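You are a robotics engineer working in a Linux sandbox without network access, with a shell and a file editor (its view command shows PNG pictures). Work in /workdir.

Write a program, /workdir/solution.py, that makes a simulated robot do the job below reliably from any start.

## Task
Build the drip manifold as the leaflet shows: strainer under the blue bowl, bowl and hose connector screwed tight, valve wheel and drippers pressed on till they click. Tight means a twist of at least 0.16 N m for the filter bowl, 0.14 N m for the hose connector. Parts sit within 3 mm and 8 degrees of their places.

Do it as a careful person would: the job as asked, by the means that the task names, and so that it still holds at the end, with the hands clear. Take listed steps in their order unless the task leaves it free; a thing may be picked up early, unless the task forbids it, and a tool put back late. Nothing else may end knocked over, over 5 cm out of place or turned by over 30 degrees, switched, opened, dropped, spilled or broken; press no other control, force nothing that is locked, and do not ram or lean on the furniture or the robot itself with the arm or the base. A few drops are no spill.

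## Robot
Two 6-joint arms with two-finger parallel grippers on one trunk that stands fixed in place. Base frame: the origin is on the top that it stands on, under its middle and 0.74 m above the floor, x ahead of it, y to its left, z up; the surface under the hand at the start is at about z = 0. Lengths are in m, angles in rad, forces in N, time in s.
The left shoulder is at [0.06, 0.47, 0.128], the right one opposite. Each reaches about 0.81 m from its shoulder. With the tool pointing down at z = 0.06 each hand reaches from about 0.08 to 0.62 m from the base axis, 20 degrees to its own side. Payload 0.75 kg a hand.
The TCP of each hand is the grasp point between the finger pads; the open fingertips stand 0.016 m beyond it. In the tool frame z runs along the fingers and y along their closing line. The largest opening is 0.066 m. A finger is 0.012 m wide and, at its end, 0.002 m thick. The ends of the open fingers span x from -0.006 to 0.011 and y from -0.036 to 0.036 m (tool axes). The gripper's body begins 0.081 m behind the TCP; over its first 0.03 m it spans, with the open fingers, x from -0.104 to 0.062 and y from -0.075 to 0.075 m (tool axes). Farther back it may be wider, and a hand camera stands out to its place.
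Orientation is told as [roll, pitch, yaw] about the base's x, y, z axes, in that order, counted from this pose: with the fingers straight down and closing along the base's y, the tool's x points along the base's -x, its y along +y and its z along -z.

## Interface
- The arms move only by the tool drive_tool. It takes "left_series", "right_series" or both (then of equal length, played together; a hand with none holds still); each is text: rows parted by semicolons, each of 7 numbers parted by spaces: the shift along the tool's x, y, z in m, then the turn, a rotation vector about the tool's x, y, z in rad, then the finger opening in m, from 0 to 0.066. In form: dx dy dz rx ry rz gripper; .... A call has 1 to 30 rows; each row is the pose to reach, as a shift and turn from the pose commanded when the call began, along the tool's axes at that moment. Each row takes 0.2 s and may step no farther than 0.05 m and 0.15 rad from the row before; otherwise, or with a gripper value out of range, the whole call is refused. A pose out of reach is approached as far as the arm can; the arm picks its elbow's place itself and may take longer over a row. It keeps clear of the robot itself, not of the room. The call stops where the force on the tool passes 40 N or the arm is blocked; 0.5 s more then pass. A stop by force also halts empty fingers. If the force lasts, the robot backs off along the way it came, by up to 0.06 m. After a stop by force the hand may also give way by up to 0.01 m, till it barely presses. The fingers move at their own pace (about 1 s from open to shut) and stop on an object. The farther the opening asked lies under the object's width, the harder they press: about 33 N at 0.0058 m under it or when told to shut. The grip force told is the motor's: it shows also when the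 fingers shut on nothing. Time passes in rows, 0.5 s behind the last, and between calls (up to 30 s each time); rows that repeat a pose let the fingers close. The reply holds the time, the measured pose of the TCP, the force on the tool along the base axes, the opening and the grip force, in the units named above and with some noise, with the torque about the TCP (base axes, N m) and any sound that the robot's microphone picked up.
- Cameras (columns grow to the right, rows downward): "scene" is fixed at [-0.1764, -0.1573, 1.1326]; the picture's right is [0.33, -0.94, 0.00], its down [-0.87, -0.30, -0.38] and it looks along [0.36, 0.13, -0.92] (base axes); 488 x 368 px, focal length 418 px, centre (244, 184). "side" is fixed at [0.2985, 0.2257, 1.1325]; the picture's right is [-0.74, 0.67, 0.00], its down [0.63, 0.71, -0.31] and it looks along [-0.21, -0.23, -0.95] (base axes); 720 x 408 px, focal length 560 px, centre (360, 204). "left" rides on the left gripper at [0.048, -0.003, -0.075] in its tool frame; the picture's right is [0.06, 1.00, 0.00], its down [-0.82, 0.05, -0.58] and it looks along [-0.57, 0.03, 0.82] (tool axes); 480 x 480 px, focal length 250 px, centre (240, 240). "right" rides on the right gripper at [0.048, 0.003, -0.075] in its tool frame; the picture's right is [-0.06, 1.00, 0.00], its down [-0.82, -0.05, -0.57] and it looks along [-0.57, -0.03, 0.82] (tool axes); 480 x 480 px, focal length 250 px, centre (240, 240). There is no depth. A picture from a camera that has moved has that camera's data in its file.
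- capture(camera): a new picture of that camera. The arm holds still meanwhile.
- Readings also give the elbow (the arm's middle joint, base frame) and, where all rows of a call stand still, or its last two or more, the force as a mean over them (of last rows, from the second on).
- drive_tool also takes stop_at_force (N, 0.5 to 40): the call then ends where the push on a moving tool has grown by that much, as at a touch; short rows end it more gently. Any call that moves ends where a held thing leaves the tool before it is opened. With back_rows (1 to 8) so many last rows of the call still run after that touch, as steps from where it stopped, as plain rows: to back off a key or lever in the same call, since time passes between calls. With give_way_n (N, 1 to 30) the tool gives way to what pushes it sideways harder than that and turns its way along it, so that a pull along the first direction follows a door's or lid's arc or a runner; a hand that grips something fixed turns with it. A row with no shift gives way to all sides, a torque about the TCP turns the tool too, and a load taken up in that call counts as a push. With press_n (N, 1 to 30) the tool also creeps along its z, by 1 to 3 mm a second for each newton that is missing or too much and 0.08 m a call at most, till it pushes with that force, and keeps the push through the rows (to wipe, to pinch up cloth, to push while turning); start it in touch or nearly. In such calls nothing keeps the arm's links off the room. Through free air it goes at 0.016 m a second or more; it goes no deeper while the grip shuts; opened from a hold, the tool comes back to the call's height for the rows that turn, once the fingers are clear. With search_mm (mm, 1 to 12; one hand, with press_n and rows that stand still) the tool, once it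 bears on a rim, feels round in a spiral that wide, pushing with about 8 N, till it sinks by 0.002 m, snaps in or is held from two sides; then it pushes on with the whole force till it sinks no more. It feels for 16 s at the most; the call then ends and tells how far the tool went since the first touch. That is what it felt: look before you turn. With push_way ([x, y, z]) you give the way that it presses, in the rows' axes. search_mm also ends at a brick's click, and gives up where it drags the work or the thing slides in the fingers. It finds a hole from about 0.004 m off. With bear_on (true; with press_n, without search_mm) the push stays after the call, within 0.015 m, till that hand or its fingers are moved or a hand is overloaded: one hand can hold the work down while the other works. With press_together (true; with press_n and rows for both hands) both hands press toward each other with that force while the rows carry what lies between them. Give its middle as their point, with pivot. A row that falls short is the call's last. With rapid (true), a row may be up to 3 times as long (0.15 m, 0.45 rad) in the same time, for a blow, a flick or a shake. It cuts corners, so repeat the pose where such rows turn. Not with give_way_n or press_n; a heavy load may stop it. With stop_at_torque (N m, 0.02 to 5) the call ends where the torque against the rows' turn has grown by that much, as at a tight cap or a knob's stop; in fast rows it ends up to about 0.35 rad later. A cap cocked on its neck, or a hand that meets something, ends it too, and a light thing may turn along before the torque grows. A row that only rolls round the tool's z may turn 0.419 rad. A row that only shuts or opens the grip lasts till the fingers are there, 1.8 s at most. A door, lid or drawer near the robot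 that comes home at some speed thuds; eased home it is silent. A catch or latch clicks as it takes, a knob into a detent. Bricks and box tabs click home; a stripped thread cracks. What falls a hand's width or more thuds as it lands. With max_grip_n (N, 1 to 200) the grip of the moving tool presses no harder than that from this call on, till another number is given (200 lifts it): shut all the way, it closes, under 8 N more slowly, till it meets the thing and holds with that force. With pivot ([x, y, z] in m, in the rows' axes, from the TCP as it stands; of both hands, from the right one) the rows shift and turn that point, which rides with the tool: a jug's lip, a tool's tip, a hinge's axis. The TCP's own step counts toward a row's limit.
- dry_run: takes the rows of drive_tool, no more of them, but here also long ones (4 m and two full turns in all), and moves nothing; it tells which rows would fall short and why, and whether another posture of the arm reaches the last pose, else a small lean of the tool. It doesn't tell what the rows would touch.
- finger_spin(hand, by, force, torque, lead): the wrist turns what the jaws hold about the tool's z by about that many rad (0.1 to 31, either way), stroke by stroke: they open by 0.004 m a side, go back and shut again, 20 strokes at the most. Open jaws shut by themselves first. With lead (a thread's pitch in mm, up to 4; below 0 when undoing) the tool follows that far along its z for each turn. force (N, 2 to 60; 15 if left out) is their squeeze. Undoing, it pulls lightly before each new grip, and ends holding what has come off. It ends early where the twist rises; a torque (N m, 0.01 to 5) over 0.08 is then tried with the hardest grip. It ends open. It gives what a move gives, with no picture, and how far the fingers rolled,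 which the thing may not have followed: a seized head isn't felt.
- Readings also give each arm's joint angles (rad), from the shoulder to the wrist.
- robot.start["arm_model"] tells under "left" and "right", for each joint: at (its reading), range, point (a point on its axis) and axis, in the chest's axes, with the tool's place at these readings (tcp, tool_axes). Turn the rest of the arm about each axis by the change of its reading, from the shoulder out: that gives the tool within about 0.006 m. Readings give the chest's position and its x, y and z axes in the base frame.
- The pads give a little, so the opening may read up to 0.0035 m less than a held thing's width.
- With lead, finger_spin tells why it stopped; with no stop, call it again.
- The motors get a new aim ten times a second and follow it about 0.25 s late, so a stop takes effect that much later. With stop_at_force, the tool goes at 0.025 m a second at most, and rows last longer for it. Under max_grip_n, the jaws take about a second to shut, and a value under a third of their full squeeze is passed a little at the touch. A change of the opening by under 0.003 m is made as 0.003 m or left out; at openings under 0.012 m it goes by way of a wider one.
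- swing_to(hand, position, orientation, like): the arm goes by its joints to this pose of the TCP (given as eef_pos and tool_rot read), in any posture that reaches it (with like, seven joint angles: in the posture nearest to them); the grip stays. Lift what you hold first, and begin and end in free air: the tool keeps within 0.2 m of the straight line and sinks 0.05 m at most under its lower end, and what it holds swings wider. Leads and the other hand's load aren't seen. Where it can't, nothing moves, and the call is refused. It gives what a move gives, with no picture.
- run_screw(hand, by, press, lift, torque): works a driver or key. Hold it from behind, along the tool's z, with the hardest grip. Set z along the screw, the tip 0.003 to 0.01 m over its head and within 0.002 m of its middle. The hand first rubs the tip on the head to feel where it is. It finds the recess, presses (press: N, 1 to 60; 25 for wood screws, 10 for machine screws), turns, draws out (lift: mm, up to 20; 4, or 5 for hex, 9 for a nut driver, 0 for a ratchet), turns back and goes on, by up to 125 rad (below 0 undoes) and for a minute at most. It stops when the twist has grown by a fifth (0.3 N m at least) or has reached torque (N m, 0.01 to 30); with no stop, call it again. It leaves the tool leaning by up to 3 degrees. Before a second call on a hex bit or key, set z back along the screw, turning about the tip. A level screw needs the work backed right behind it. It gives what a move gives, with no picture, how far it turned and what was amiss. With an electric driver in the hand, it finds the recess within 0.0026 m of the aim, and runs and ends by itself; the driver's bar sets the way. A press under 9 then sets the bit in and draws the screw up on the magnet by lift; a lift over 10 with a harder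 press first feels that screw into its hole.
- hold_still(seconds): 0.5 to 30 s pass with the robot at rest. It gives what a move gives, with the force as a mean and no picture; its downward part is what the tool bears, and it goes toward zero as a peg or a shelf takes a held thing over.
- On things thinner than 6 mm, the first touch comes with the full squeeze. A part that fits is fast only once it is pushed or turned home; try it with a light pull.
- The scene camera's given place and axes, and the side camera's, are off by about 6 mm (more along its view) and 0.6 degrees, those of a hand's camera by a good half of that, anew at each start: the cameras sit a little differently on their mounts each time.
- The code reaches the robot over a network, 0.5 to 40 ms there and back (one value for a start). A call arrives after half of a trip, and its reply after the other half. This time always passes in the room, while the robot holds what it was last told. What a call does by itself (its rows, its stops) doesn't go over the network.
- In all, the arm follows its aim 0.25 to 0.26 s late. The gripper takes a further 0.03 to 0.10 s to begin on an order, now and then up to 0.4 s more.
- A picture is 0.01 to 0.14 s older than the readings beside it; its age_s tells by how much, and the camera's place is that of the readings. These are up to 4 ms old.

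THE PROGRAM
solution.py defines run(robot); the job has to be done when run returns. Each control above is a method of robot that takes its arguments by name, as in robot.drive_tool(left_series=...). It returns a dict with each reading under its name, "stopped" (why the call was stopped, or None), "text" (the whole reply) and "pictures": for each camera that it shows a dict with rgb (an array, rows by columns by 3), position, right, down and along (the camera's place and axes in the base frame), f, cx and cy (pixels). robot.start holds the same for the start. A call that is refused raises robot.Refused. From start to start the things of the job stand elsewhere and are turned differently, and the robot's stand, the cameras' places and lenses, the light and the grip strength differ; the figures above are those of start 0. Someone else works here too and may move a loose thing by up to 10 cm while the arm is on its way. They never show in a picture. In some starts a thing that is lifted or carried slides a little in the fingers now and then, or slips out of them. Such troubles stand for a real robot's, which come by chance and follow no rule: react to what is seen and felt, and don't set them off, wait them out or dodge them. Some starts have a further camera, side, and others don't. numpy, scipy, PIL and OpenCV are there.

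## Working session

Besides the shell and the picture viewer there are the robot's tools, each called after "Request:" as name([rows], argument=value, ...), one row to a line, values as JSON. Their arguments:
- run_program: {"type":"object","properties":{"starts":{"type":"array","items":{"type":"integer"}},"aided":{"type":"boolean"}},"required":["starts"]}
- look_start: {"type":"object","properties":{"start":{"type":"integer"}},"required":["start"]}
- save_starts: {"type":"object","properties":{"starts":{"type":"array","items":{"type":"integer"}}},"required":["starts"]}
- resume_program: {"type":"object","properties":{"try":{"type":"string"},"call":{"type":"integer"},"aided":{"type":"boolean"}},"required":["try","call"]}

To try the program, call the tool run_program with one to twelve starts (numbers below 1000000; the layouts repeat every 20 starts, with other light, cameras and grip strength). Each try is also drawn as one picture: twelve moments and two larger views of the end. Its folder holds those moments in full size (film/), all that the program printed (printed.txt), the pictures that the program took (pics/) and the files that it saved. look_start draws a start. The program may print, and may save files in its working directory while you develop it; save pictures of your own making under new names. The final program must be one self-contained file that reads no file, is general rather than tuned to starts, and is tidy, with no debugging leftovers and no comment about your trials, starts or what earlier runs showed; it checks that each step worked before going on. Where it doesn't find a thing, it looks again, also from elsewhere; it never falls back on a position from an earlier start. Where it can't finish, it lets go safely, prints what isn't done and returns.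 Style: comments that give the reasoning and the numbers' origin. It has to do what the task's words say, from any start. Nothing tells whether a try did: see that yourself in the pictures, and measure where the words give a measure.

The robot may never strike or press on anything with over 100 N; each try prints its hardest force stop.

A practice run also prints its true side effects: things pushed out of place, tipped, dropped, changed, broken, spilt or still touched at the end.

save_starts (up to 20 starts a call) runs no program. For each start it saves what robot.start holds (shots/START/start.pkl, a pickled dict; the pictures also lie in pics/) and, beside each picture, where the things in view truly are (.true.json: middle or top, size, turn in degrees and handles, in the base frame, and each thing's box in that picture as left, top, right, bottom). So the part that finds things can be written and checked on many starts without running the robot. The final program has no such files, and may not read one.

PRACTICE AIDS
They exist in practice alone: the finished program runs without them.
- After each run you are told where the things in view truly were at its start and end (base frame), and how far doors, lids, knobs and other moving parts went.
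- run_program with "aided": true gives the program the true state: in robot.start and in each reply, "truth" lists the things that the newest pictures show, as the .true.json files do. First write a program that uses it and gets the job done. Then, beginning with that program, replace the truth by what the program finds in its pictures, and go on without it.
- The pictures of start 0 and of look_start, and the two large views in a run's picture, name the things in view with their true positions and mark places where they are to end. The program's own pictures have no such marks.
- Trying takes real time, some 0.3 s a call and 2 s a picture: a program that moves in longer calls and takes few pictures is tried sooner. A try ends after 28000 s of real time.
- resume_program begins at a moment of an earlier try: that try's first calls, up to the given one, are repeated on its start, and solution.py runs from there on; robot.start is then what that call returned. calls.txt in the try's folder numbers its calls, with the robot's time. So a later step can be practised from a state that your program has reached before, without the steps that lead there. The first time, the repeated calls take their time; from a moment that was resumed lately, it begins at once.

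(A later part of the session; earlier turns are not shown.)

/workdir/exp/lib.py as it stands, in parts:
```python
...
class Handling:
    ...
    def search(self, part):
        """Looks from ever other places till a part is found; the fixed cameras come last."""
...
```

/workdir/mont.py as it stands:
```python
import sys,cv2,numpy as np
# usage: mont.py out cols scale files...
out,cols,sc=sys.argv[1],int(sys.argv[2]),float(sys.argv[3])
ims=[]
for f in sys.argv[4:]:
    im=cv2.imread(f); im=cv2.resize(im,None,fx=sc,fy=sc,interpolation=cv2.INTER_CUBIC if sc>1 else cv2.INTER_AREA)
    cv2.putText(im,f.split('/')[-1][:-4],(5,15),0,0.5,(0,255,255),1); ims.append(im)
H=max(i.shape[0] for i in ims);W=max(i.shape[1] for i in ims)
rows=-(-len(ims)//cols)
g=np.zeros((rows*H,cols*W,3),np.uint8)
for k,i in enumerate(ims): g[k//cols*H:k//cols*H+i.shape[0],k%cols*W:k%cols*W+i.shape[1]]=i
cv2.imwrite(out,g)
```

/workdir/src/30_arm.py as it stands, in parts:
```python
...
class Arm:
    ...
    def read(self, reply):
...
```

View /workdir/view/a.png

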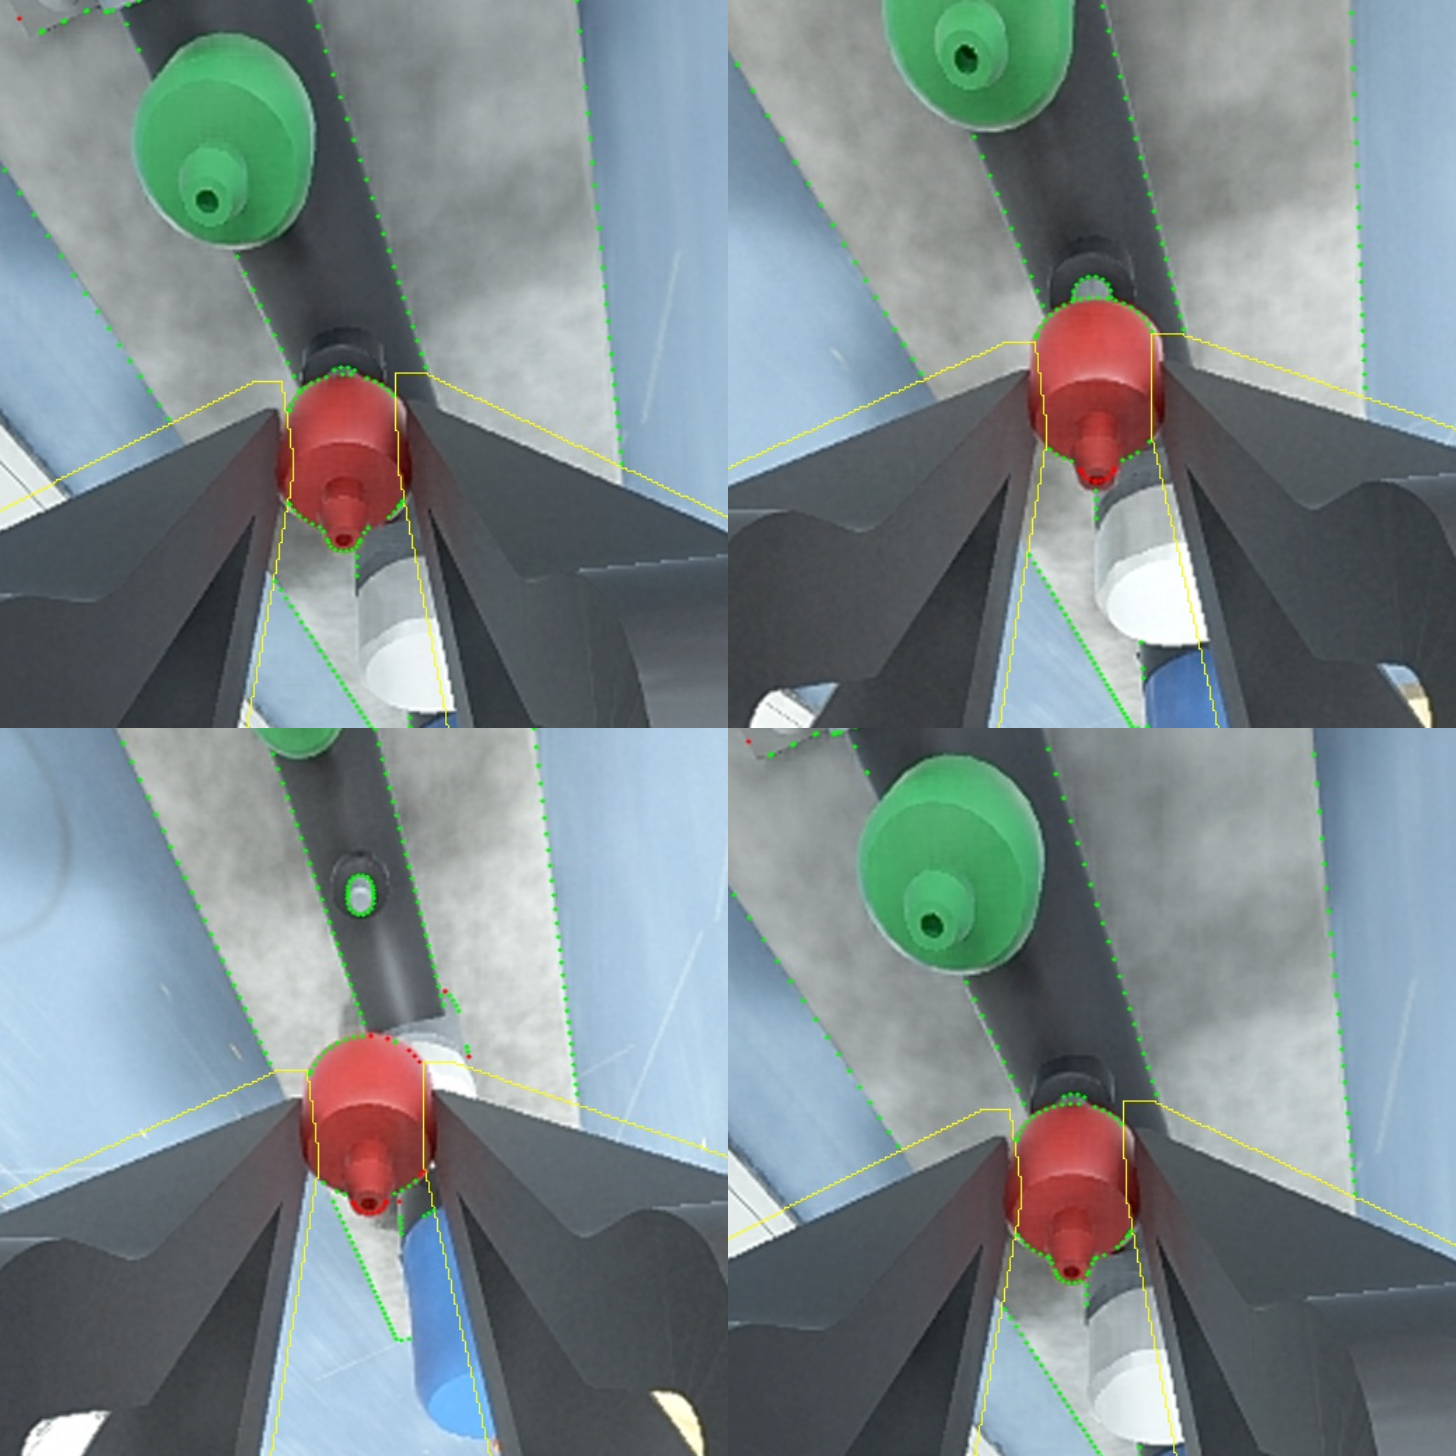

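```bash
cd /workdir && for s in 0 21 50; do echo "--- $s"; sed -n '/valve wheel held/,$p' runs/014_start$s/log.txt | grep -E "held (white|red|green)|push|snap|seated|started|jaws 0" | sed -E 's/ tw .*//; s/\[\(\[.*//' | cut -c1-140 | awk '/started/{c++} c<7' | head -95; done
```

```text
--- 0
 516   held white ok=1 70 0.99 foot [ 1.5 -0.  20.2] axis [-8.4  0.3] | seat foot [-2.7 -0.3 81.9] axis [0.6 0. ] 
 518   held white ok=1 67 1.00 foot [ 1.3 -0.  20.3] axis [-8.4  0.3] | seat foot [-0.5  0.4 21.9] axis [ 0.4 -0.1] 
 527   held white ok=1 67 0.97 foot [ 1.3  0.  20.4] axis [-8.4  0.3] | seat foot [-0.5  0.1 11. ] axis [0.6 0. ] 
 528   push 0 foot [ 1.  -0.2  8.5] axis [-0.1  0.1] F [-0.2 -1.5  2.2]
 528 == valve wheel started
 529   push 3 foot [ 1.  -0.2  8.5] axis [-0.1  0.1] F [ 1.5 -1.4  3.9]
 530   push 6 foot [ 0.4 -0.1  7.8] axis [0.  0.1] F [1.1 1.6 4.7]
 531   push 9 foot [ 0.4 -0.1  7.8] axis [0.  0.1] F [0.2 1.5 7.8]
 532   push 12 foot [ 0.3 -0.   7.7] axis [ 0. -0.] F [2.2 4.3 9.4]
 533   push 15 foot [ 0.4 -0.   7.6] axis [ 0.1 -0. ] F [ 2.   3.9 15.1]
 534   push 18 foot [0.3 0.1 7.4] axis [ 0.1 -0. ] F [ 1.7  3.4 15.1]
 535   push 21 foot [0.3 0.1 7.4] axis [ 0.1 -0. ] F [ 1.8  2.9 15.7]
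 536   push 24 foot [ 2.1 -0.5  3.1] axis [-0.4  0.1] F [ 4.4  7.5 14.8]
 537   push 24 foot [ 2.2 -0.4  3.1] axis [-0.5  0.1] F [ 2.9  3.  20.1]
 538   push 27 foot [ 2.  -0.5  2.8] axis [-0.4  0.1] F [ 0.5  2.5 31.3]
 539   push 0 foot [ 1.9 -0.5  2.7] axis [-0.3  0. ] F [2.1 1.2 7.3]
 540   held white ok=1 61 0.91 foot [-0.8 -0.1 20. ] axis [-8.2  0.3] | seat foot [0.1 0.  3.3] axis [-0.1 -0. ] 
 542 == valve wheel started
 544   seated white ok=1 76 0.96 foot [ 0.1 -0.1  0.8] axis [ 0.1 -0.1] 
 549   push 0  F [-0.3 -1.1  1.3]
 550   push 3  F [0.7 1.2 2.3]
 551   push 3  F [0.3 1.6 2.2]
 552   push 6  F [ 0.5  1.8 10.3]
 553   push 9  F [-0.3  0.4  9.9]
 554   push 12  F [ 1.3  3.8 17.4]
 555   push 15  F [ 1.   2.6 19.3]
 556    !! heard: snap
 556   push 18  F [ 2.1  8.8 20.1]
 557   push 0  F [0.9 2.5 9.4]
 558 == valve wheel started
 560   seated white ok=1 75 0.95 foot [ 0.1  0.1 -0.3] axis [0.2 0.1] 
 569   jaws 0 -> 18.9 32.6
 572   held green ok=1 48 1.00 foot [ 2.2 -0.1 22.7] axis [-0.7  0. ] | seat foot [-325.5  -82.1  -32.9] axis [ 0.  -0.1] 
 574   push 3 foot [104.7  48.4  -0.3] axis [-0.1  0.2] F [ 0.5 -0.3 15. ]
 587   jaws 0 -> 18.7 33.4
 591   held green ok=1 41 0.91 foot [ 2.1 -0.2 23. ] axis [-0.8 -0.1] | seat foot [-1.2  0.3 85.6] axis [ 0.7 -0. ] 
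 593   held green ok=1 36 0.80 foot [ 1.9 -0.1 23.2] axis [-0.5 -0.2] | seat foot [ 0.4 -0.6 19.7] axis [ 0.5 -0.4] 
 596   held green ok=1 36 0.86 foot [ 1.8 -0.1 23.3] axis [-0.5 -0.2] | seat foot [-1.7  0.1 11.5] axis [ 1.3 -0.1] 
 597   push 0 foot [ 0.3 -0.1  5.7] axis [-0.3  0.3] F [0.7 3.5 2.3]
 597 == green dripper started
 598   push 3 foot [0.6 0.2 4.3] axis [-0.4 -0. ] F [1.2 6.1 1.9]
 599   push 3 foot [0.6 0.2 3.6] axis [-0.2 -0.1] F [1.4 3.9 2.3]
 600   push 6 foot [ 0.5 -0.1  2.2] axis [-0.1 -0.1] F [2.7 3.6 2.1]
 601   push 6 foot [ 0.6 -0.1  1.1] axis [-0.2 -0. ] F [-0.2 -0.8  9.1]
 602   push 6 foot [0.4 0.  1.1] axis [-0.1 -0.1] F [ 0.1  0.4 13. ]
 603   push 9 foot [-0.1  0.1  1. ] axis [-0.  -0.1] F [ 0.3  0.2 16.8]
 604   push 12 foot [-0.1  0.1  0.9] axis [-0.  -0.1] F [ 0.2 -0.2 18.2]
 605   push 15 foot [-0.1  0.2  0.9] axis [ 0.  -0.1] F [-0.4  1.9 19.8]
 606    !! heard: snap
 606   push 18 foot [ 0.2 -0.1 -0.1] axis [ 0.1 -0. ] F [ 0.   4.  20.5]
 607   push 0 foot [ 0.2 -0.1 -0.1] axis [ 0.1 -0. ] F [-2.1 -1.6 10.8]
 609 == green dripper started
 611   seated green ok=1 55 0.96 foot [ 0.4 -0.3 -0.1] axis [ 0.2 -0. ] 
 620   jaws 0 -> 18.9 32.7
 625   held green ok=1 45 1.00 foot [ 0.7 -0.1 21.2] axis [-0.  -0.1] | seat foot [-263.5  104.7  -31.9] axis [-0.4 -0.5] 
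 627   push 3 foot [284.3   5.5  -0.9] axis [ 0.3 -0.2] F [-0.5  1.3  6.1]
 638   jaws 0 -> 18.7 32.8
 642   held green ok=1 34 0.85 foot [ 1.7 -0.2 17.3] axis [-0.4 -0.2] | seat foot [-0.7  0.2 85.1] axis [ 0.3 -0.1] 
 644   held green ok=1 34 0.87 foot [ 1.6 -0.2 17.5] axis [-0.4 -0.2] | seat foot [-0.1 -0.6 20.2] axis [0.1 0.1] 
 648   held green ok=1 34 0.87 foot [ 1.3 -0.1 17.9] axis [-0.3 -0.2] | seat foot [-1.3  0.1 11. ] axis [ 1.4 -0.3] 
 649   push 0 foot [0.1 0.2 5.9] axis [ 0.1 -0.1] F [0.4 1.5 1.5]
 649 == green dripper started
 650   push 3 foot [0.5 0.1 5.2] axis [-0. -0.] F [1.1 1.8 3.1]
 651   push 6 foot [0.5 0.2 3.1] axis [-0.2 -0. ] F [-0.5  3.5  4. ]
 652   push 6 foot [0.3 0.2 1.5] axis [-0.4  0.1] F [1.2 2.1 3.9]
 653   push 6 foot [0.3 0.1 1.1] axis [-0.1 -0. ] F [1.4 5.  7.5]
 654   push 9 foot [0.1 0.3 1. ] axis [ 0.1 -0.1] F [ 1.2  1.5 15. ]
 655   push 12 foot [0.  0.3 0.9] axis [ 0.1 -0.2] F [ 0.8  1.7 16.5]
 656    !! heard: snap
 656   push 15 foot [ 0.2  0.  -0.2] axis [ 0.2 -0.2] F [ 1.8  5.5 14.2]
 657   push 0 foot [ 0.2  0.1 -0.3] axis [ 0.2 -0.2] F [ 0.4  3.7 10.2]
--- 21
 483   held white ok=1 67 0.94 foot [ 3.6  0.  22.6] axis [-8.9 -0.1] | seat foot [ 0.5 -0.3 80.4] axis [ 0.5 -0. ] 
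 485   held white ok=1 64 0.93 foot [ 3.5  0.  22.7] axis [-8.9 -0.1] | seat foot [-0.5 -0.8 20.5] axis [-0.3  0.1] 
 497   held white ok=1 59 0.95 foot [ 3.5  0.  22.7] axis [-9.1 -0.1] | seat foot [-1.5  0.8 10.7] axis [ 0.6 -0.5] 
 506   held white ok=1 58 0.94 foot [ 3.5  0.  22.7] axis [-9.1 -0.1] | seat foot [-0.5 -0.1 12.4] axis [ 0.6 -0.1] 
 507   push 0 foot [-0.1 -0.1  9.1] axis [0. 0.] F [0.  0.2 1.5]
 507 == valve wheel started
 508   push 3 foot [-0.1 -0.1  9.1] axis [0. 0.] F [-1.  -0.5  1.8]
 509   push 6 foot [ 0.4 -0.1  7.4] axis [-0.  0.] F [0.1 1.2 3.3]
 510   push 6 foot [ 0.1 -0.   7.1] axis [ 0. -0.] F [0.8 0.6 4.6]
 511   push 9 foot [-0.1 -0.   7. ] axis [ 0.1 -0. ] F [0.2 2.3 8.2]
 512   push 12 foot [0.  0.5 4. ] axis [ 0.  -0.1] F [2.2 6.8 4.8]
 513   push 12 foot [-0.1  0.5  1. ] axis [ 0.  -0.1] F [1.9 6.3 5.8]
 514   push 12 foot [-0.2  0.4 -0.1] axis [ 0.1 -0.1] F [ 1.7  3.8 11. ]
 515   push 12 foot [-0.2  0.4 -0.1] axis [ 0.1 -0.1] F [ 1.8  3.5 11.2]
 516   push 15 foot [-0.3  0.4 -0.3] axis [0.2 0.1] F [ 1.9  6.  11.1]
 517    !! heard: snap
 517   push 18 foot [-0.5  0.5 -1.4] axis [ 0.2 -0. ] F [ 1.3  8.5 10.7]
 518   push 0 foot [-0.5  0.5 -1.4] axis [0.2 0. ] F [ 0.2 -2.   1.5]
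 520 == valve wheel started
 522   seated white ok=1 76 0.97 foot [-0.4  0.4 -1.7] axis [ 0.3 -0.1] 
 531   jaws 0 -> 18.4 32.9
 535   held green ok=1 33 0.73 foot [ 1.7  0.  21.5] axis [ 0.1 -0.1] | seat foot [-371.   -63.3  -23. ] axis [-0.5  0. ] 
 537   push 3 foot [ 73.8 111.4   9.3] axis [ 0.3 -0.1] F [-0.6  0.1  6.2]
 550   jaws 0 -> 18.2 33.0
 554   held green ok=1 33 0.79 foot [ 5.3  0.1 25.2] axis [-10.    0.3] | seat foot [-2.6  0.6 87.7] axis [ 0.1 -0.1] 
 556   held green ok=1 38 1.00 foot [ 5.6  0.2 24.5] axis [-10.4   0.3] | seat foot [ 0.9 -0.4 23.3] axis [-0.1  0.1] 
 568   held green ok=1 37 1.00 foot [ 6.   0.2 23.9] axis [-10.5   0.3] | seat foot [0.3 0.8 9.8] axis [ 0.6 -0.5] 
 576   held green ok=1 38 1.00 foot [ 6.1  0.2 23.6] axis [-10.4   0.3] | seat foot [-1.   0.7 10. ] axis [ 1.2 -0.4] 
 577   push 0 foot [ 1.4 -1.1  5.9] axis [-0.2  0.2] F [0.4 1.  1.7]
 577 == green dripper started
 578   push 3 foot [ 1.4 -1.1  5.9] axis [-0.2  0.2] F [0.2 1.4 2.2]
 579   push 6 foot [ 1.4 -0.9  4.7] axis [-0.3  0.1] F [2.2 1.1 3.6]
 580   push 6 foot [ 1.5 -1.   3.5] axis [-0.4  0.1] F [-0.5  1.2  4.1]
 581   push 6 foot [ 1.5 -0.9  1.7] axis [-0.4  0.2] F [0.4 1.3 3.3]
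 582   push 6 foot [ 0.9 -0.7  1.5] axis [-0.2  0.1] F [ 0.  -1.7 10.4]
 583   push 9 foot [ 1.  -0.6  1.2] axis [-0.2  0. ] F [ 0.1 -1.4 19.5]
 584   push 12 foot [ 0.8 -0.5  1.2] axis [-0.   0.1] F [-0.7  0.5 24.1]
 585   push 0 foot [ 0.8 -0.5  1.4] axis [-0.   0.1] F [ 1.3 -0.6  9.3]
 586   held green ok=1 38 1.00 foot [ 6.6  0.1 22.9] axis [-10.9   0.3] | seat foot [ 1.6 -1.   2. ] axis [-0.5  0.3] 
 588 == green dripper started
 590   seated green ok=1 63 0.95 foot [ 1.4 -1.   3.9] axis [-0.9  0.4] 
 610   push 0  F [-1.  -0.6  2.3]
 611   push 3  F [0.4 1.5 1.9]
 612   push 6  F [0.5 0.7 0.4]
 613   push 6  F [ 0.6 -0.8  2.6]
 614   push 9  F [0.2 0.3 1.9]
 615   push 9  F [0.  1.8 8.4]
 616   push 9  F [-1.1 -4.7 19. ]
 617   push 12  F [-2.1 -4.5 16.7]
 618   push 15  F [-1.6 -3.9 23.2]
 619   push 18  F [-2.2 -2.9 21.2]
 620   push 21  F [-3.3 -6.4 22.1]
 621   push 24  F [-0.7 -3.6 24.8]
 622    !! heard: snap
 622   push 27  F [-0.5 -2.1 21.2]
 623   push 0  F [-0.6 -5.2  5.7]
 624 == green dripper started
 626   seated green ok=1 62 0.95 foot [ 1.6 -1.1  3.1] axis [-1.   0.4] 
 636   jaws 0 -> 18.5 33.0
 641   held green ok=1 32 0.73 foot [ 1.2 -0.  21.1] axis [-0.3  0. ] | seat foot [-332.5  -65.4  -23. ] axis [-0.1 -0.1] 
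 643   push 3 foot [ 74.2 111.1   8.9] axis [ 0. -0.] F [-0.7  0.8 14.9]
 658   jaws 0 -> 18.2 32.7
 662   held green ok=1 35 0.92 foot [ 6.2  0.1 24.9] axis [-9.8 -0.8] | seat foot [-1.7  0.9 86.1] axis [ 0.2 -0.4] 
 664   held green ok=1 36 0.92 foot [ 6.4  0.1 24.6] axis [-10.1  -0.8] | seat foot [ 1.1  0.3 21.8] axis [ 0.3 -0.1] 
 671   held green ok=1 35 0.97 foot [ 6.7  0.2 24.4] axis [-10.3  -0.8] | seat foot [-0.7 -0.5 10.3] axis [ 0.5 -0.2] 
 674   held green ok=1 38 0.97 foot [ 6.8  0.3 24.2] axis [-10.5  -0.8] | seat foot [-0.5 -0.  11. ] axis [ 0.5 -0.1] 
 675   push 0 foot [ 0.4 -0.6  7.7] axis [-0.1  0.1] F [-0.9 -3.   5. ]
 675 == green dripper started
 676   push 3 foot [ 0.4 -0.6  7.7] axis [-0.1  0.1] F [-1.2 -0.7  4.7]
 677   push 6 foot [ 1.7 -0.8  6.4] axis [-0.2  0.1] F [0.7 2.7 3.8]
 678   push 6 foot [ 1.6 -0.7  5.4] axis [-0.   0.1] F [-0.2  1.9  2.5]
 679   push 6 foot [ 1.  -0.5  4.3] axis [-0.1  0.1] F [-2.3 -1.7  2.8]
 680   push 6 foot [ 1.  -0.5  4.3] axis [-0.1  0.1] F [-2.1 -2.9  4.6]
 681   push 9 foot [ 1.2 -0.5  3.6] axis [-0.1  0.1] F [0.3 1.  3. ]
 682   push 12 foot [ 1.4 -0.5  1.7] axis [-0.3  0.1] F [0.7 1.9 2.4]
 683    !! heard: snap
 683   push 12 foot [ 1.4 -0.7  0.1] axis [-0.1  0.1] F [ 1.3  1.7 12.2]
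 684   push 0 foot [ 1.4 -0.7  0.1] axis [-0.1  0.1] F [0.9 2.4 3.8]
--- 50
 488   held white ok=1 78 0.97 foot [-0.7 -0.1 21.9] axis [ 0.2 -0.1] | seat foot [-105.4 -116.5  -37.7] axis [-0.3  0.1] 
 490   push 3 foot [284.3   3.9  -1.1] axis [0.1 0.1] F [-3.2 -6.5  6.3]
 502   jaws 0 -> 31.0 32.9
 506   held white ok=1 65 0.89 foot [ 2.3  0.1 20.3] axis [-0.4  0.2] | seat foot [-1.1 -1.3 80.4] axis [0.3 0.6] 
 508   held white ok=1 60 0.81 foot [ 2.5  0.1 20. ] axis [-0.4  0.2] | seat foot [-1.   0.5 23.5] axis [0.4 0.2] 
 510   held white ok=1 62 0.81 foot [ 2.5  0.2 20. ] axis [-0.3  0.2] | seat foot [-0.3  0.3 13.2] axis [0.5 0.3] 
 511   push 0 foot [0.1 0.6 7.8] axis [-0.   0.1] F [ 0.2 -0.3  6.1]
 511 == valve wheel started
 512   push 3 foot [0.1 0.3 5. ] axis [-0.1  0. ] F [ 0.1 -1.9  2.6]
 513   push 3 foot [0.  0.4 2. ] axis [-0.1 -0. ] F [-0.1 -2.4  3. ]
 514   push 3 foot [-0.4 -0.1  0.5] axis [-0.1  0. ] F [ 0.8 -1.5  9.3]
 515   push 3 foot [-0.7 -0.2  0.5] axis [0.  0.1] F [-0.1  1.2 11.9]
 516   push 6 foot [-0.8 -0.3  0.4] axis [0.2 0.1] F [-0.7 -1.3 15.3]
 517   push 9 foot [-0.8 -0.2  0.4] axis [ 0.3 -0.1] F [ 1.3 -3.8 18.4]
 518   push 12 foot [-0.6 -0.3  0.4] axis [ 0.4 -0. ] F [ 1.  -3.4 17.7]
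 519   push 15 foot [-0.6 -0.2  0.3] axis [ 0.4 -0. ] F [-0.7  0.7 16.8]
 520   push 18 foot [-0.5 -0.2  0.3] axis [ 0.4 -0. ] F [ 1.8 -2.6 18.9]
 521    !! heard: snap
 521   push 21 foot [-0.2 -0.1 -0.5] axis [ 0.3 -0. ] F [ 0.4 -3.1 17. ]
 522   push 0 foot [-0.4  0.1 -0.6] axis [ 0.4 -0.2] F [-2.8  2.9  5.7]
 524 == valve wheel started
 526   seated white ok=1 77 0.97 foot [-0.3  0.  -0.9] axis [ 0.5 -0.2] 
 535   jaws 0 -> 18.5 33.1
 540   held green ok=1 34 0.74 foot [ 1.3 -0.  21.7] axis [-0.9  0.1] | seat foot [-239.5 -113.3  -32.9] axis [ 0.3 -0.1] 
 542   push 3 foot [286.    4.9  -0.7] axis [-0.  0.] F [1.1 1.  8.1]
 555   jaws 0 -> 18.7 33.1
 558   held green ok=1 38 0.90 foot [ 0.9  0.1 22.3] axis [-0.6 -0.1] | seat foot [-0.9 -1.1 83.2] axis [0.5 0.4] 
 560   held green ok=1 35 0.81 foot [ 0.8  0.3 22.6] axis [-0.9 -0.2] | seat foot [ 1.1  0.5 20.1] axis [-0.1  0.1] 
 564   held green ok=1 40 0.89 foot [ 1.5  0.3 22. ] axis [-1.6 -0.2] | seat foot [ 0.  0. 12.] axis [0.1 0.1] 
 568   held green ok=1 35 0.85 foot [ 2.1  0.3 21.3] axis [-2.  -0.2] | seat foot [-0.1  0.1 12.5] axis [0.5 0.3] 
 580   held green ok=1 36 0.88 foot [ 2.4  0.3 20.9] axis [-2.1 -0.2] | seat foot [-0.6 -0.2 12.2] axis [1.  0.4] 
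 581   push 0 foot [-1.2 -0.7  9.9] axis [0.5 0.2] F [ 0.1  3.6 14.4]
 581 == green dripper started
 582   push 3 foot [-1.2 -0.7  9.8] axis [0.4 0.2] F [0.3 0.9 8. ]
 583   push 6 foot [-1.2 -0.7  9.8] axis [0.4 0.2] F [0.  0.6 9.7]
 584   push 9 foot [-1.2 -0.8  9.8] axis [0.5 0.2] F [ 0.4 -0.8 10.5]
 585   push 12 foot [-1.2 -0.8  9.8] axis [0.5 0.2] F [ 1.9 -2.8 10.6]
 586   push 15 foot [-1.1 -0.8  9.8] axis [0.4 0.2] F [ 1.9 -2.8 12.9]
 587   push 18 foot [-1.1 -0.8  9.8] axis [0.4 0.2] F [ 2.4 -3.3 17.3]
 588   push 21 foot [-1.  -0.7  9.8] axis [0.3 0.3] F [ 3.2 -0.7 17.8]
 589   push 24 foot [-1.2 -0.9  9.5] axis [0.5 0.2] F [ 3.6 -5.7 20.5]
 590   push 27 foot [-1.3 -1.   9.5] axis [0.6 0.2] F [ 4.9 -6.8 23. ]
 591   push 0 foot [-1.3 -0.8  9.4] axis [0.6 0.2] F [0.7 2.3 7.6]
 592   held green ok=0 19 0.45 foot [ 2.4  0.3 20.9] axis [-2.1 -0.2] | seat foot [-1.5 -0.5  9.3] axis [0.6 0.2] 
 592   held green ok=1 46 0.98 foot [ 4.   0.2 19. ] axis [-8.3 -0.2] | seat foot [-0.1  0.4 11.1] axis [-4.8 -3. ] 
 594 == green dripper started
 596   seated green ok=0 0 0.00 foot [-0.1  0.4 11.1] axis [-4.8 -3. ] 
 605   jaws 0 -> 18.7 32.9
 608   held green ok=1 36 0.86 foot [ 1.8  0.1 20.4] axis [-0.   0.4] | seat foot [-1.  -0.4 81.2] axis [ 0.  -0.1] 
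 610   held green ok=1 35 0.83 foot [ 1.8  0.2 20.7] axis [-0.3  0.3] | seat foot [-0.4 -1.1 21.5] axis [-0.  0.] 
 613   held green ok=1 32 0.76 foot [ 1.8  0.3 20.8] axis [-0.5  0.3] | seat foot [-0.9 -0.8 10.7] axis [0.9 0.3] 
 614   push 0 foot [ 0.1 -0.1  7. ] axis [ 0.2 -0.1] F [-0.7  1.3  8.1]
 614 == green dripper started
 615   push 3 foot [0.6 0.5 6.4] axis [ 0.1 -0.1] F [ 1.6 -0.6  2.1]
 616   push 6 foot [0.4 0.6 3.6] axis [-0.1  0.2] F [ 2.2 -2.5  1.8]
 617   push 6 foot [0.4 0.6 2.6] axis [-0.2  0.1] F [ 1.4 -1.7  2.2]
 618   push 9 foot [0.5 0.4 1. ] axis [-0.1  0.2] F [ 2.  -3.2  4.4]
 619   push 9 foot [0.5 0.4 0.8] axis [-0.1  0.1] F [ 0.4 -2.  10.1]
 620   push 12 foot [0.5 0.2 0.7] axis [0.  0.1] F [ 0.6 -3.4 16.7]
 621    !! heard: snap
 621   push 15 foot [ 0.1  0.4 -0.3] axis [0.2 0.2] F [ 1.2 -4.5 14.3]
 622   push 0 foot [ 0.1  0.5 -0.4] axis [0.1 0.2] F [-0.3 -0.3  8.1]
 624 == green dripper started
 626   seated green ok=1 49 0.82 foot [0.1 0.2 0.2] axis [0.2 0. ] 
 634   jaws 0 -> 18.5 33.4
 637   held green ok=1 39 0.85 foot [ 2.  -0.  21.4] axis [-1.   0.2] | seat foot [-201.9 -114.   -33.7] axis [ 0.3 -0.2] 
 639   push 3 foot [286.    6.   -0.7] axis [0.  0.1] F [-0.8 -0.3  5.6]
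 651   jaws 0 -> 18.7 33.1
 654   held green ok=1 42 0.93 foot [ 1.8  0.2 23.6] axis [-0.4 -0.2] | seat foot [-1.6 -2.1 83.7] axis [0.7 0.4] 
 656   held green ok=1 39 0.87 foot [ 1.8  0.4 23.9] axis [-0.6 -0.2] | seat foot [ 1.   0.3 21.2] axis [-0.3  0.1] 
 661   held green ok=1 36 0.82 foot [ 1.6  0.4 24.1] axis [-0.7 -0.3] | seat foot [-0.3 -0.5  9.7] axis [0.7 0.3] 
 662   push 0 foot [ 0.5 -0.1  6.1] axis [ 0. -0.] F [-0.9  1.5  1.1]
```

```bash
cd /workdir && grep -n "look\|find" runs/014_start21/log.txt | head -22 | cut -c1-150; python3 mont.py view/a.png 2 0.75 runs/014_start50/d0066.jpg runs/014_start50/d0080.jpg $(ls runs/014_start21/d00*.jpg | head -2)
```

```text
13:  15  look r loc=1 [(665, 0.92), (59, 0.95)] bias [ 0. -0. -0.] man [ 151.1 -149.9] -88.9 t=24
16:  18  look l loc=1 [(348, 0.9), (101, 1.0)] bias [ 0.   0.  -0.1] man [ 150.3 -147.8] -88.4 t=32
17:  18   find yellow None
18:  18   find blue foot [ 98.6 309.6   9. ] axis [0. 0.] up 1.00
19:  18   find orange foot [ 96.4 160.3   9. ] axis [0. 0.] up 1.00
20:  18   find white foot [ -70.6 -226.3    0. ] axis [0. 0.] up 1.00
21:  18   find red foot [ 16.4 275.8   9. ] axis [0. 0.] up 1.00
22:  18   find green None
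23:  18   find green None
24:  18   find red foot [ 17.  325.6   9. ] axis [0. 0.] up 1.00
25:  18   find yellow None
26:  18   find green foot [ 20.5 222.9   9. ] axis [0. 0.] up 1.00
27:  18   find green foot [ 19.4 173.4   9. ] axis [0. 0.] up 1.00
30:  20  look l loc=1 [(0, 0.0), (175, 0.99)] bias [ 0.1 -0.   0. ] man [ 148.4 -149.5] -88.5 t=40
31:  20   find yellow None
34:  25  look r loc=1 [(322, 0.7), (0, 0.0)] bias [ 0. -0.  0.] man [ 148.3 -149.3] -88.5 t=57
35:  25   find yellow None
38:  29  look l loc=1 [(57, 0.85), (102, 1.0)] bias [-0. -0.  0.] man [ 148.8 -150. ] -88.5 t=71
39:  29   find yellow foot [ 96.5 231.6   9. ] axis [0. 0.] up 1.00
42:  32  look l loc=1 [(140, 0.8), (115, 1.0)] bias [ 0.1 -0.   0.1] man [ 149.3 -149.4] -88.6 t=83
44:  34  look l loc=1 [(74, 0.73), (71, 1.0)] bias [ 0.  -0.   0.1] man [ 149.3 -149.2] -88.6 t=85
50:  42  look l loc=1 [(73, 0.61), (70, 1.0)] bias [-0.1  0.2  0.2] man [ 148.7 -148.4] -88.5 t=97
```

View /workdir/view/a.png

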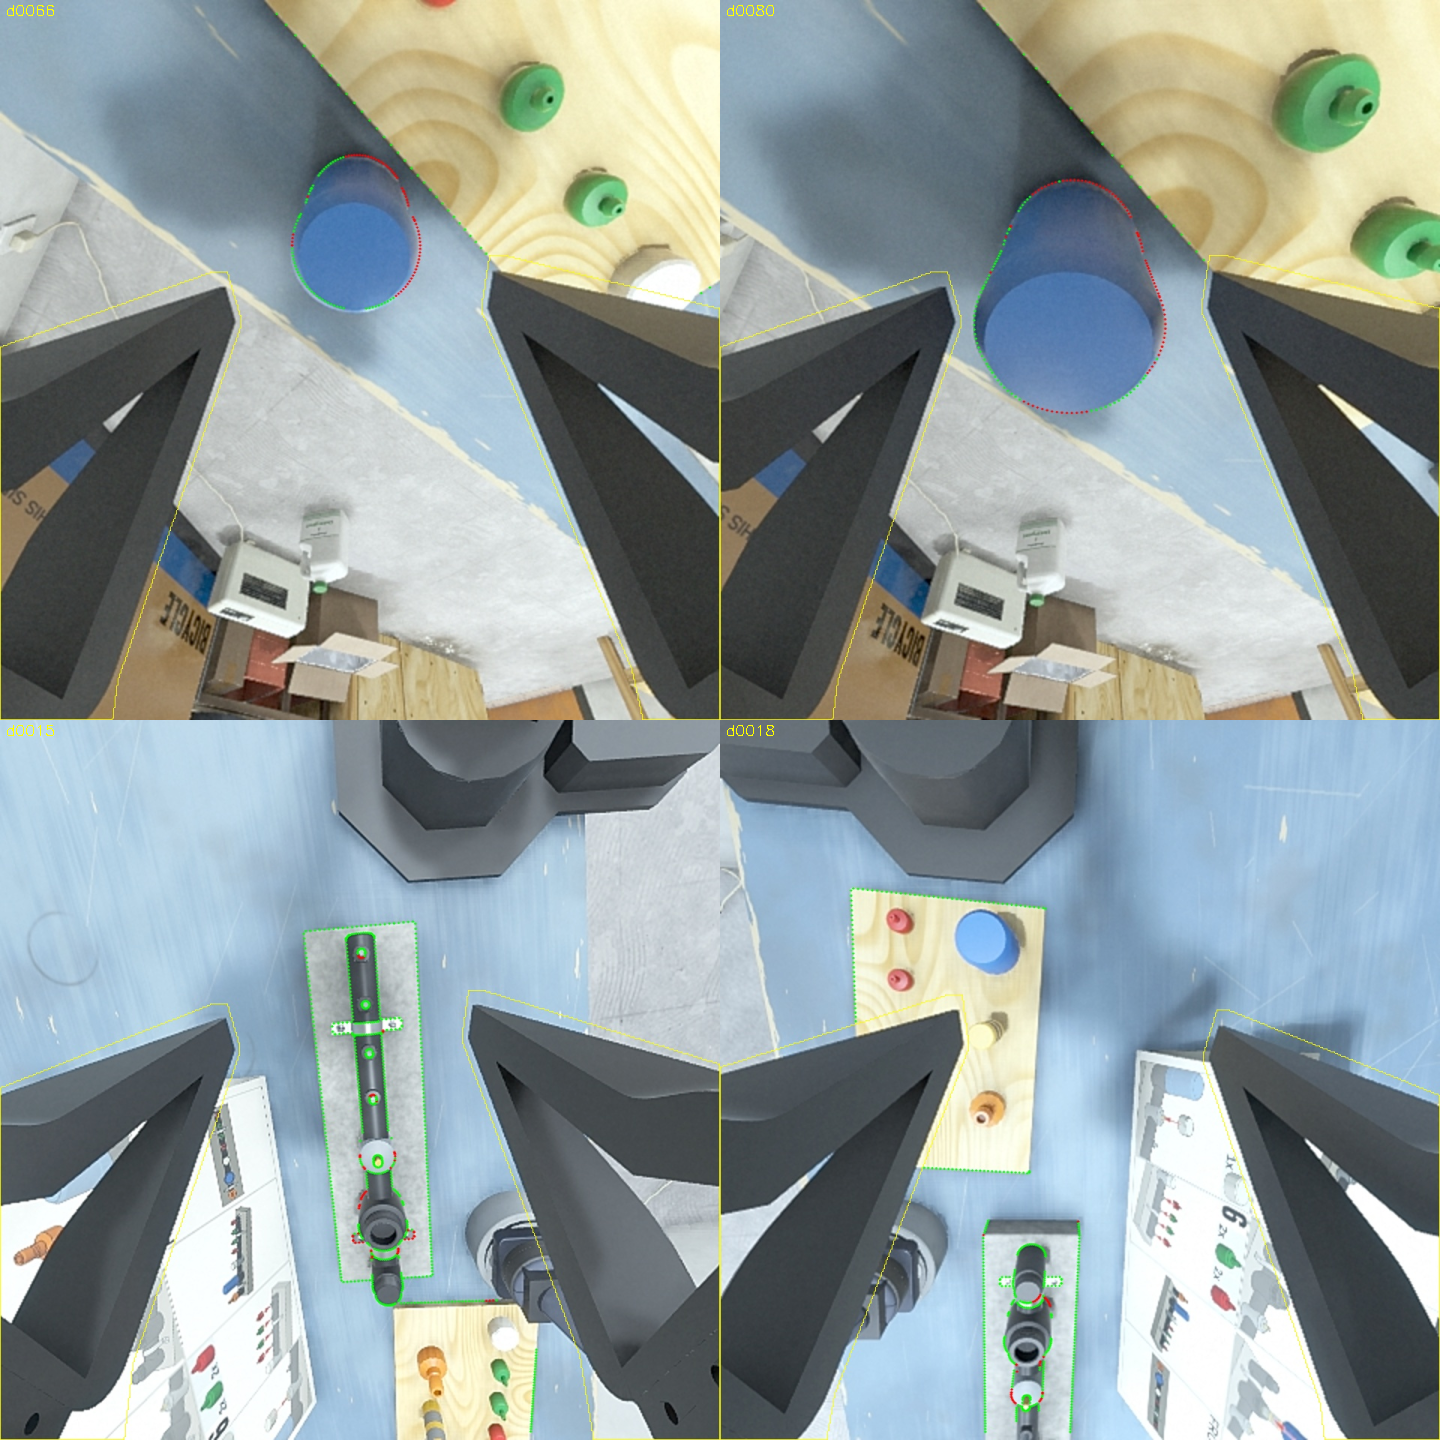

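```bash
cd /workdir && for s in 0 21 50; do echo "--- $s"; python3 - $s <<'E'
import re,sys,numpy as np
L=open(f'/workdir/runs/014_start{sys.argv[1]}/log.txt').read().split('\n')
cur=None;out={}
for l in L:
    m=re.search('== (.*)',l)
    if m: cur=m.group(1)
    if cur in('filter bowl started','hose connector started'):
        o=out.setdefault(cur,[])
        m=re.search(r'tw (\S+)',l)
        if m:o.append(str(round(float(m.group(1))*100)))
        m=re.search(r'mean twist (\S+)',l)
        if m:o.append('('+str(round(float(m.group(1))*100))+')')
        if 'stroke' in l:o.append(l[5:])
        if 'seated' in l:o.append('|'+re.search(r'\d+ \d\.\d+ foot \[.*?\]',l).group(0).replace('foot','')+'\n')
for k,v in out.items(): print(k,' '.join(v))
E
done; grep -h hover runs/014*/log.txt | awk '{print $3}' | sort -n | tr '\n' ' '
```

```text
--- 0
filter bowl started 2   stroke [-1.5, 1.5] -2 6 9 4 9 7 2 |64 0.52  [-3.2  0.8  9.3]
 |85 0.59  [-3.1  0.7  9.2]
 6 4 5 5 8 8 6 5 3 6 10 8 9 |125 0.83  [0.7 0.1 7.4]
 8 5 2 6 6 7 8 9 4 8 4 4 3 |94 0.64  [-0.6 -0.5  5.9]
 6 1 4 5 5 5 9 4 9 3 8 3 7 |132 0.92  [0.2 0.4 4.5]
 8 6 8 5 5 4 7 6 7 8 4 9 4 |127 0.87  [0.  0.1 3.3]
 1 0 9 5 7 7 7 4 10 6 5 3 12 (7) |127 0.88  [0.  0.1 1.7]
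 6 10 3 3 5 5 8 9 9 10 2 3 6 |121 0.85  [0.  0.  0.2]
 6 7 21 (20) 23 (22) 24 (24) 29 (28) |108 0.96  [ 0.4  0.  -0.4]

hose connector started 4   stroke [-0.3, 0.8] 2 6 3 3 |99 0.86  [-0.6  0.1  5.6]
 |99 0.85  [-0.3  0.2  5.5]
 |98 0.84  [-0.1  0.1  5.4]
 4 5 4 5 1 |97 0.83  [-0.   0.3  4.9]
 5 3 5 8 7 |101 0.87  [-0.1  0.3  4.5]
 5 4 5 6 9 |98 0.86  [-0.2  0.1  4.6]
 3 5 5 2 2 |101 0.86  [-0.1  0.2  3.9]
 6 7 8 5 3 |99 0.87  [-0.4  0.2  4. ]
 |99 0.85  [-0.2  0.2  3.9]
 5 3 2 8 1 |97 0.82  [-0.1  0.4  3.1]
 |100 0.88  [-0.3  0.3  3.2]
 7 4 5 1 4 |101 0.88  [-0.4  0.4  2.9]
 |103 0.87  [-0.2  0.2  3. ]
 4 3 6 1 5 |90 0.79  [-0.4  0.3  2.9]
 4 7 8 5 7 |106 0.91  [-0.2  0.3  2.4]
 8 4 1 4 8 |96 0.83  [-0.1  0.2  2.6]
 5 3 7 3 5 |99 0.86  [-0.1  0.3  1.9]
 8 7 4 1 4 |99 0.85  [-0.3  0.3  1.7]
 5 7 3 6 7 |97 0.83  [-0.2  0.3  1.3]
 6 1 9 6 5 |94 0.85  [-0.2  0.3  0.9]
 5 1 2 6 6 |99 0.85  [-0.1  0.2  0.6]
 5 6 3 5 5 |102 0.88  [-0.4  0.4 -0. ]
 1 3 3 6 6 |100 0.85  [-0.2  0.3  0. ]
 14 (10) 20 (17) 20 (19) 24 (22) 26 (23) 28 (21) 40 (31) |73 0.91  [-0.7  0.3 -0.2]

--- 21
filter bowl started -1   stroke [-1.5, 1.5] 5 5 9 5 2 12 (8) 10 |142 0.93  [0.2 0.5 8. ]
 9 3 3 8 2 5 2 3 3 6 6 4 8 |144 0.88  [ 0.7 -0.1  6.7]
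 6 2 6 7 11 6 3 4 3 1 6 4 0 |135 0.89  [-0.1  0.3  5.4]
 5 1 5 3 9 7 7 3 4 6 6 4 6 |139 0.87  [ 0.6 -0.1  4. ]
 8 5 4 7 7 -1 6 6 6 2 6 8 3 |130 0.83  [-0.4  0.   2.3]
 2 5 9 4 3 6 7 4 7 6 4 10 4 |142 0.92  [0.2 0.2 1.2]
 7 5 2 7 8 4 8 3 23 (17) 20 (19) 23 (22) 30 (29) |90 0.78  [ 0.2 -0.5  0.3]

hose connector started 1   stroke [-0.3, 0.8] 7 -2 0 4 |104 0.92  [-0.1  0.2  4.7]
 |106 0.94  [-0.1  0.3  4.5]
 2 3 4 2 5 |103 0.88  [-0.2  0.4  4.2]
 4 8 -1 3 3 |98 0.90  [-0.2  0.6  3.8]
 7 2 4 2 4 |106 0.93  [-0.2  0.6  3.6]
 6 4 7 -1 0 |94 0.85  [-0.1  0.4  3.1]
 3 2 4 3 2 |105 0.97  [-0.2  0.4  3.1]
 |101 0.92  [-0.2  0.3  3.1]
 2 5 2 6 1 |91 0.83  [-0.2  0.5  2.6]
 4 10 (6) 1 6 2 |96 0.90  [-0.2  0.4  2.5]
 4 5 4 6 4 |97 0.86  [-0.1  0.4  1.9]
 6 7 1 1 2 |103 0.89  [-0.3  0.5  1.9]
 |99 0.90  [-0.2  0.4  1.8]
 |104 0.91  [-0.1  0.3  1.8]
 6 4 2 3 2 |95 0.88  [-0.1  0.3  1.2]
 6 5 5 0 6 |99 0.91  [-0.3  0.5  1. ]
 5 6 2 3 0 |96 0.89  [-0.3  0.4  1. ]
 6 4 4 3 5 |95 0.89  [-0.3  0.6  0.5]
 7 2 2 4 2 |104 0.91  [-0.1  0.5  0.1]
 6 9 1 7 5 |95 0.89  [-0.   0.5 -0.4]
 3 8 4 1 2 |103 0.91  [-0.2  0.4 -0.3]
 6 3 2 16 (14) 17 (19) 22 (23) |84 0.95  [-0.6  0.4 -0.7]

--- 50
filter bowl started 1   stroke [-1.5, 1.5] 7 6 5 5 7 3 8 |91 0.60  [0.4 1.1 8. ]
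 |119 0.75  [0.1 0.2 8.1]
 1 5 8 2 6 7 6 4 6 8 8 7 6 |138 0.88  [ 0.1 -0.3  6.7]
 |139 0.90  [-0.1 -0.5  6.6]
 4 10 7 7 3 7 6 5 5 5 8 1 4 |145 0.90  [-0.2 -0.   5.2]
 4 5 4 5 9 8 8 2 2 6 11 5 7 |135 0.88  [ 0.3 -0.3  3.7]
 8 4 6 7 8 7 6 7 6 6 10 7 7 |140 0.88  [ 0.  -0.1  2.3]
 |138 0.91  [-0.1 -0.3  2.4]
 8 2 4 7 4 5 9 8 6 5 3 5 2 |140 0.92  [ 0.1 -0.   0.9]
 5 6 5 6 8 5 7 5 22 (20) 27 (23) 26 (26) 32 (30) |94 0.83  [-0.2  0.4  0.3]

hose connector started 4   stroke [-0.8, 0.2] 4 1 |92 0.79  [ 0.4 -0.4  5.3]
 |96 0.81  [ 0.3 -0.2  4.9]
 5 8 3 5 6 |98 0.83  [ 0.2 -0.1  4.5]
 5 7 9 2 8 |91 0.79  [ 0.1 -0.1  4.4]
 9 3 3 8 8 |101 0.85  [ 0.1 -0.1  4.3]
 9 2 10 2 7 |91 0.79  [ 0.1 -0.   3.8]
 |99 0.87  [ 0.1 -0.   3.9]
 0 2 3 4 5 |100 0.84  [ 0.1 -0.1  3.6]
 |99 0.85  [ 0.1 -0.1  3.8]
 7 2 8 9 6 |102 0.86  [ 0.2 -0.1  3.1]
 4 3 12 (6) 7 8 |100 0.85  [ 0.1 -0.1  3.2]
 4 3 7 6 5 |90 0.80  [ 0.1 -0.1  2.7]
 5 7 3 6 5 |99 0.84  [ 0.  -0.1  2.6]
 3 5 7 5 3 |95 0.86  [ 0.1 -0.   1.8]
 4 4 1 4 5 |100 0.84  [ 0.1 -0.1  1.6]
 3 1 4 4 1 |98 0.84  [0.1 0.1 1.5]
 4 2 4 3 5 |91 0.84  [0.1 0.  1.1]
 3 0 6 3 9 |98 0.88  [ 0.1 -0.1  1. ]
 4 3 4 0 5 |102 0.88  [0.1 0.  0.8]
 |94 0.85  [0.  0.  0.6]
 8 2 6 3 9 |99 0.82  [ 0.1 -0.1  0.3]
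 4 4 2 6 3 |94 0.87  [ 0. -0.  0.]
 8 8 7 9 6 |95 0.83  [ 0.1  0.2 -0.2]
 6 13 (15) 17 (16) 19 (17) 20 (21) 23 (24) |76 0.92  [-0.2  0.2 -0.8]

0.04 0.06 0.07 0.11 0.11 0.13 0.14 0.14 0.14 0.14 0.15 0.15 0.15 0.15 0.15 0.19 0.19 0.20 0.20 0.21 0.23 0.24 0.24 0.25 0.26 0.26 0.26 0.28 0.31 0.31 0.31 0.31 0.32 0.33 0.34 0.34 0.35 0.36 0.36 0.36 0.37 0.38 0.38 0.38 0.40 0.40 0.41 0.42 0.44 0.44 0.44 0.44 0.44 0.45 0.47 0.47 0.50 0.56 0.59 0.60 0.60 0.61 0.62 0.63 0.64 0.66 0.70 0.71 0.72 0.72 0.78 0.78 0.79 0.80 0.92 0.93 0.97 1.28 2.09 
```

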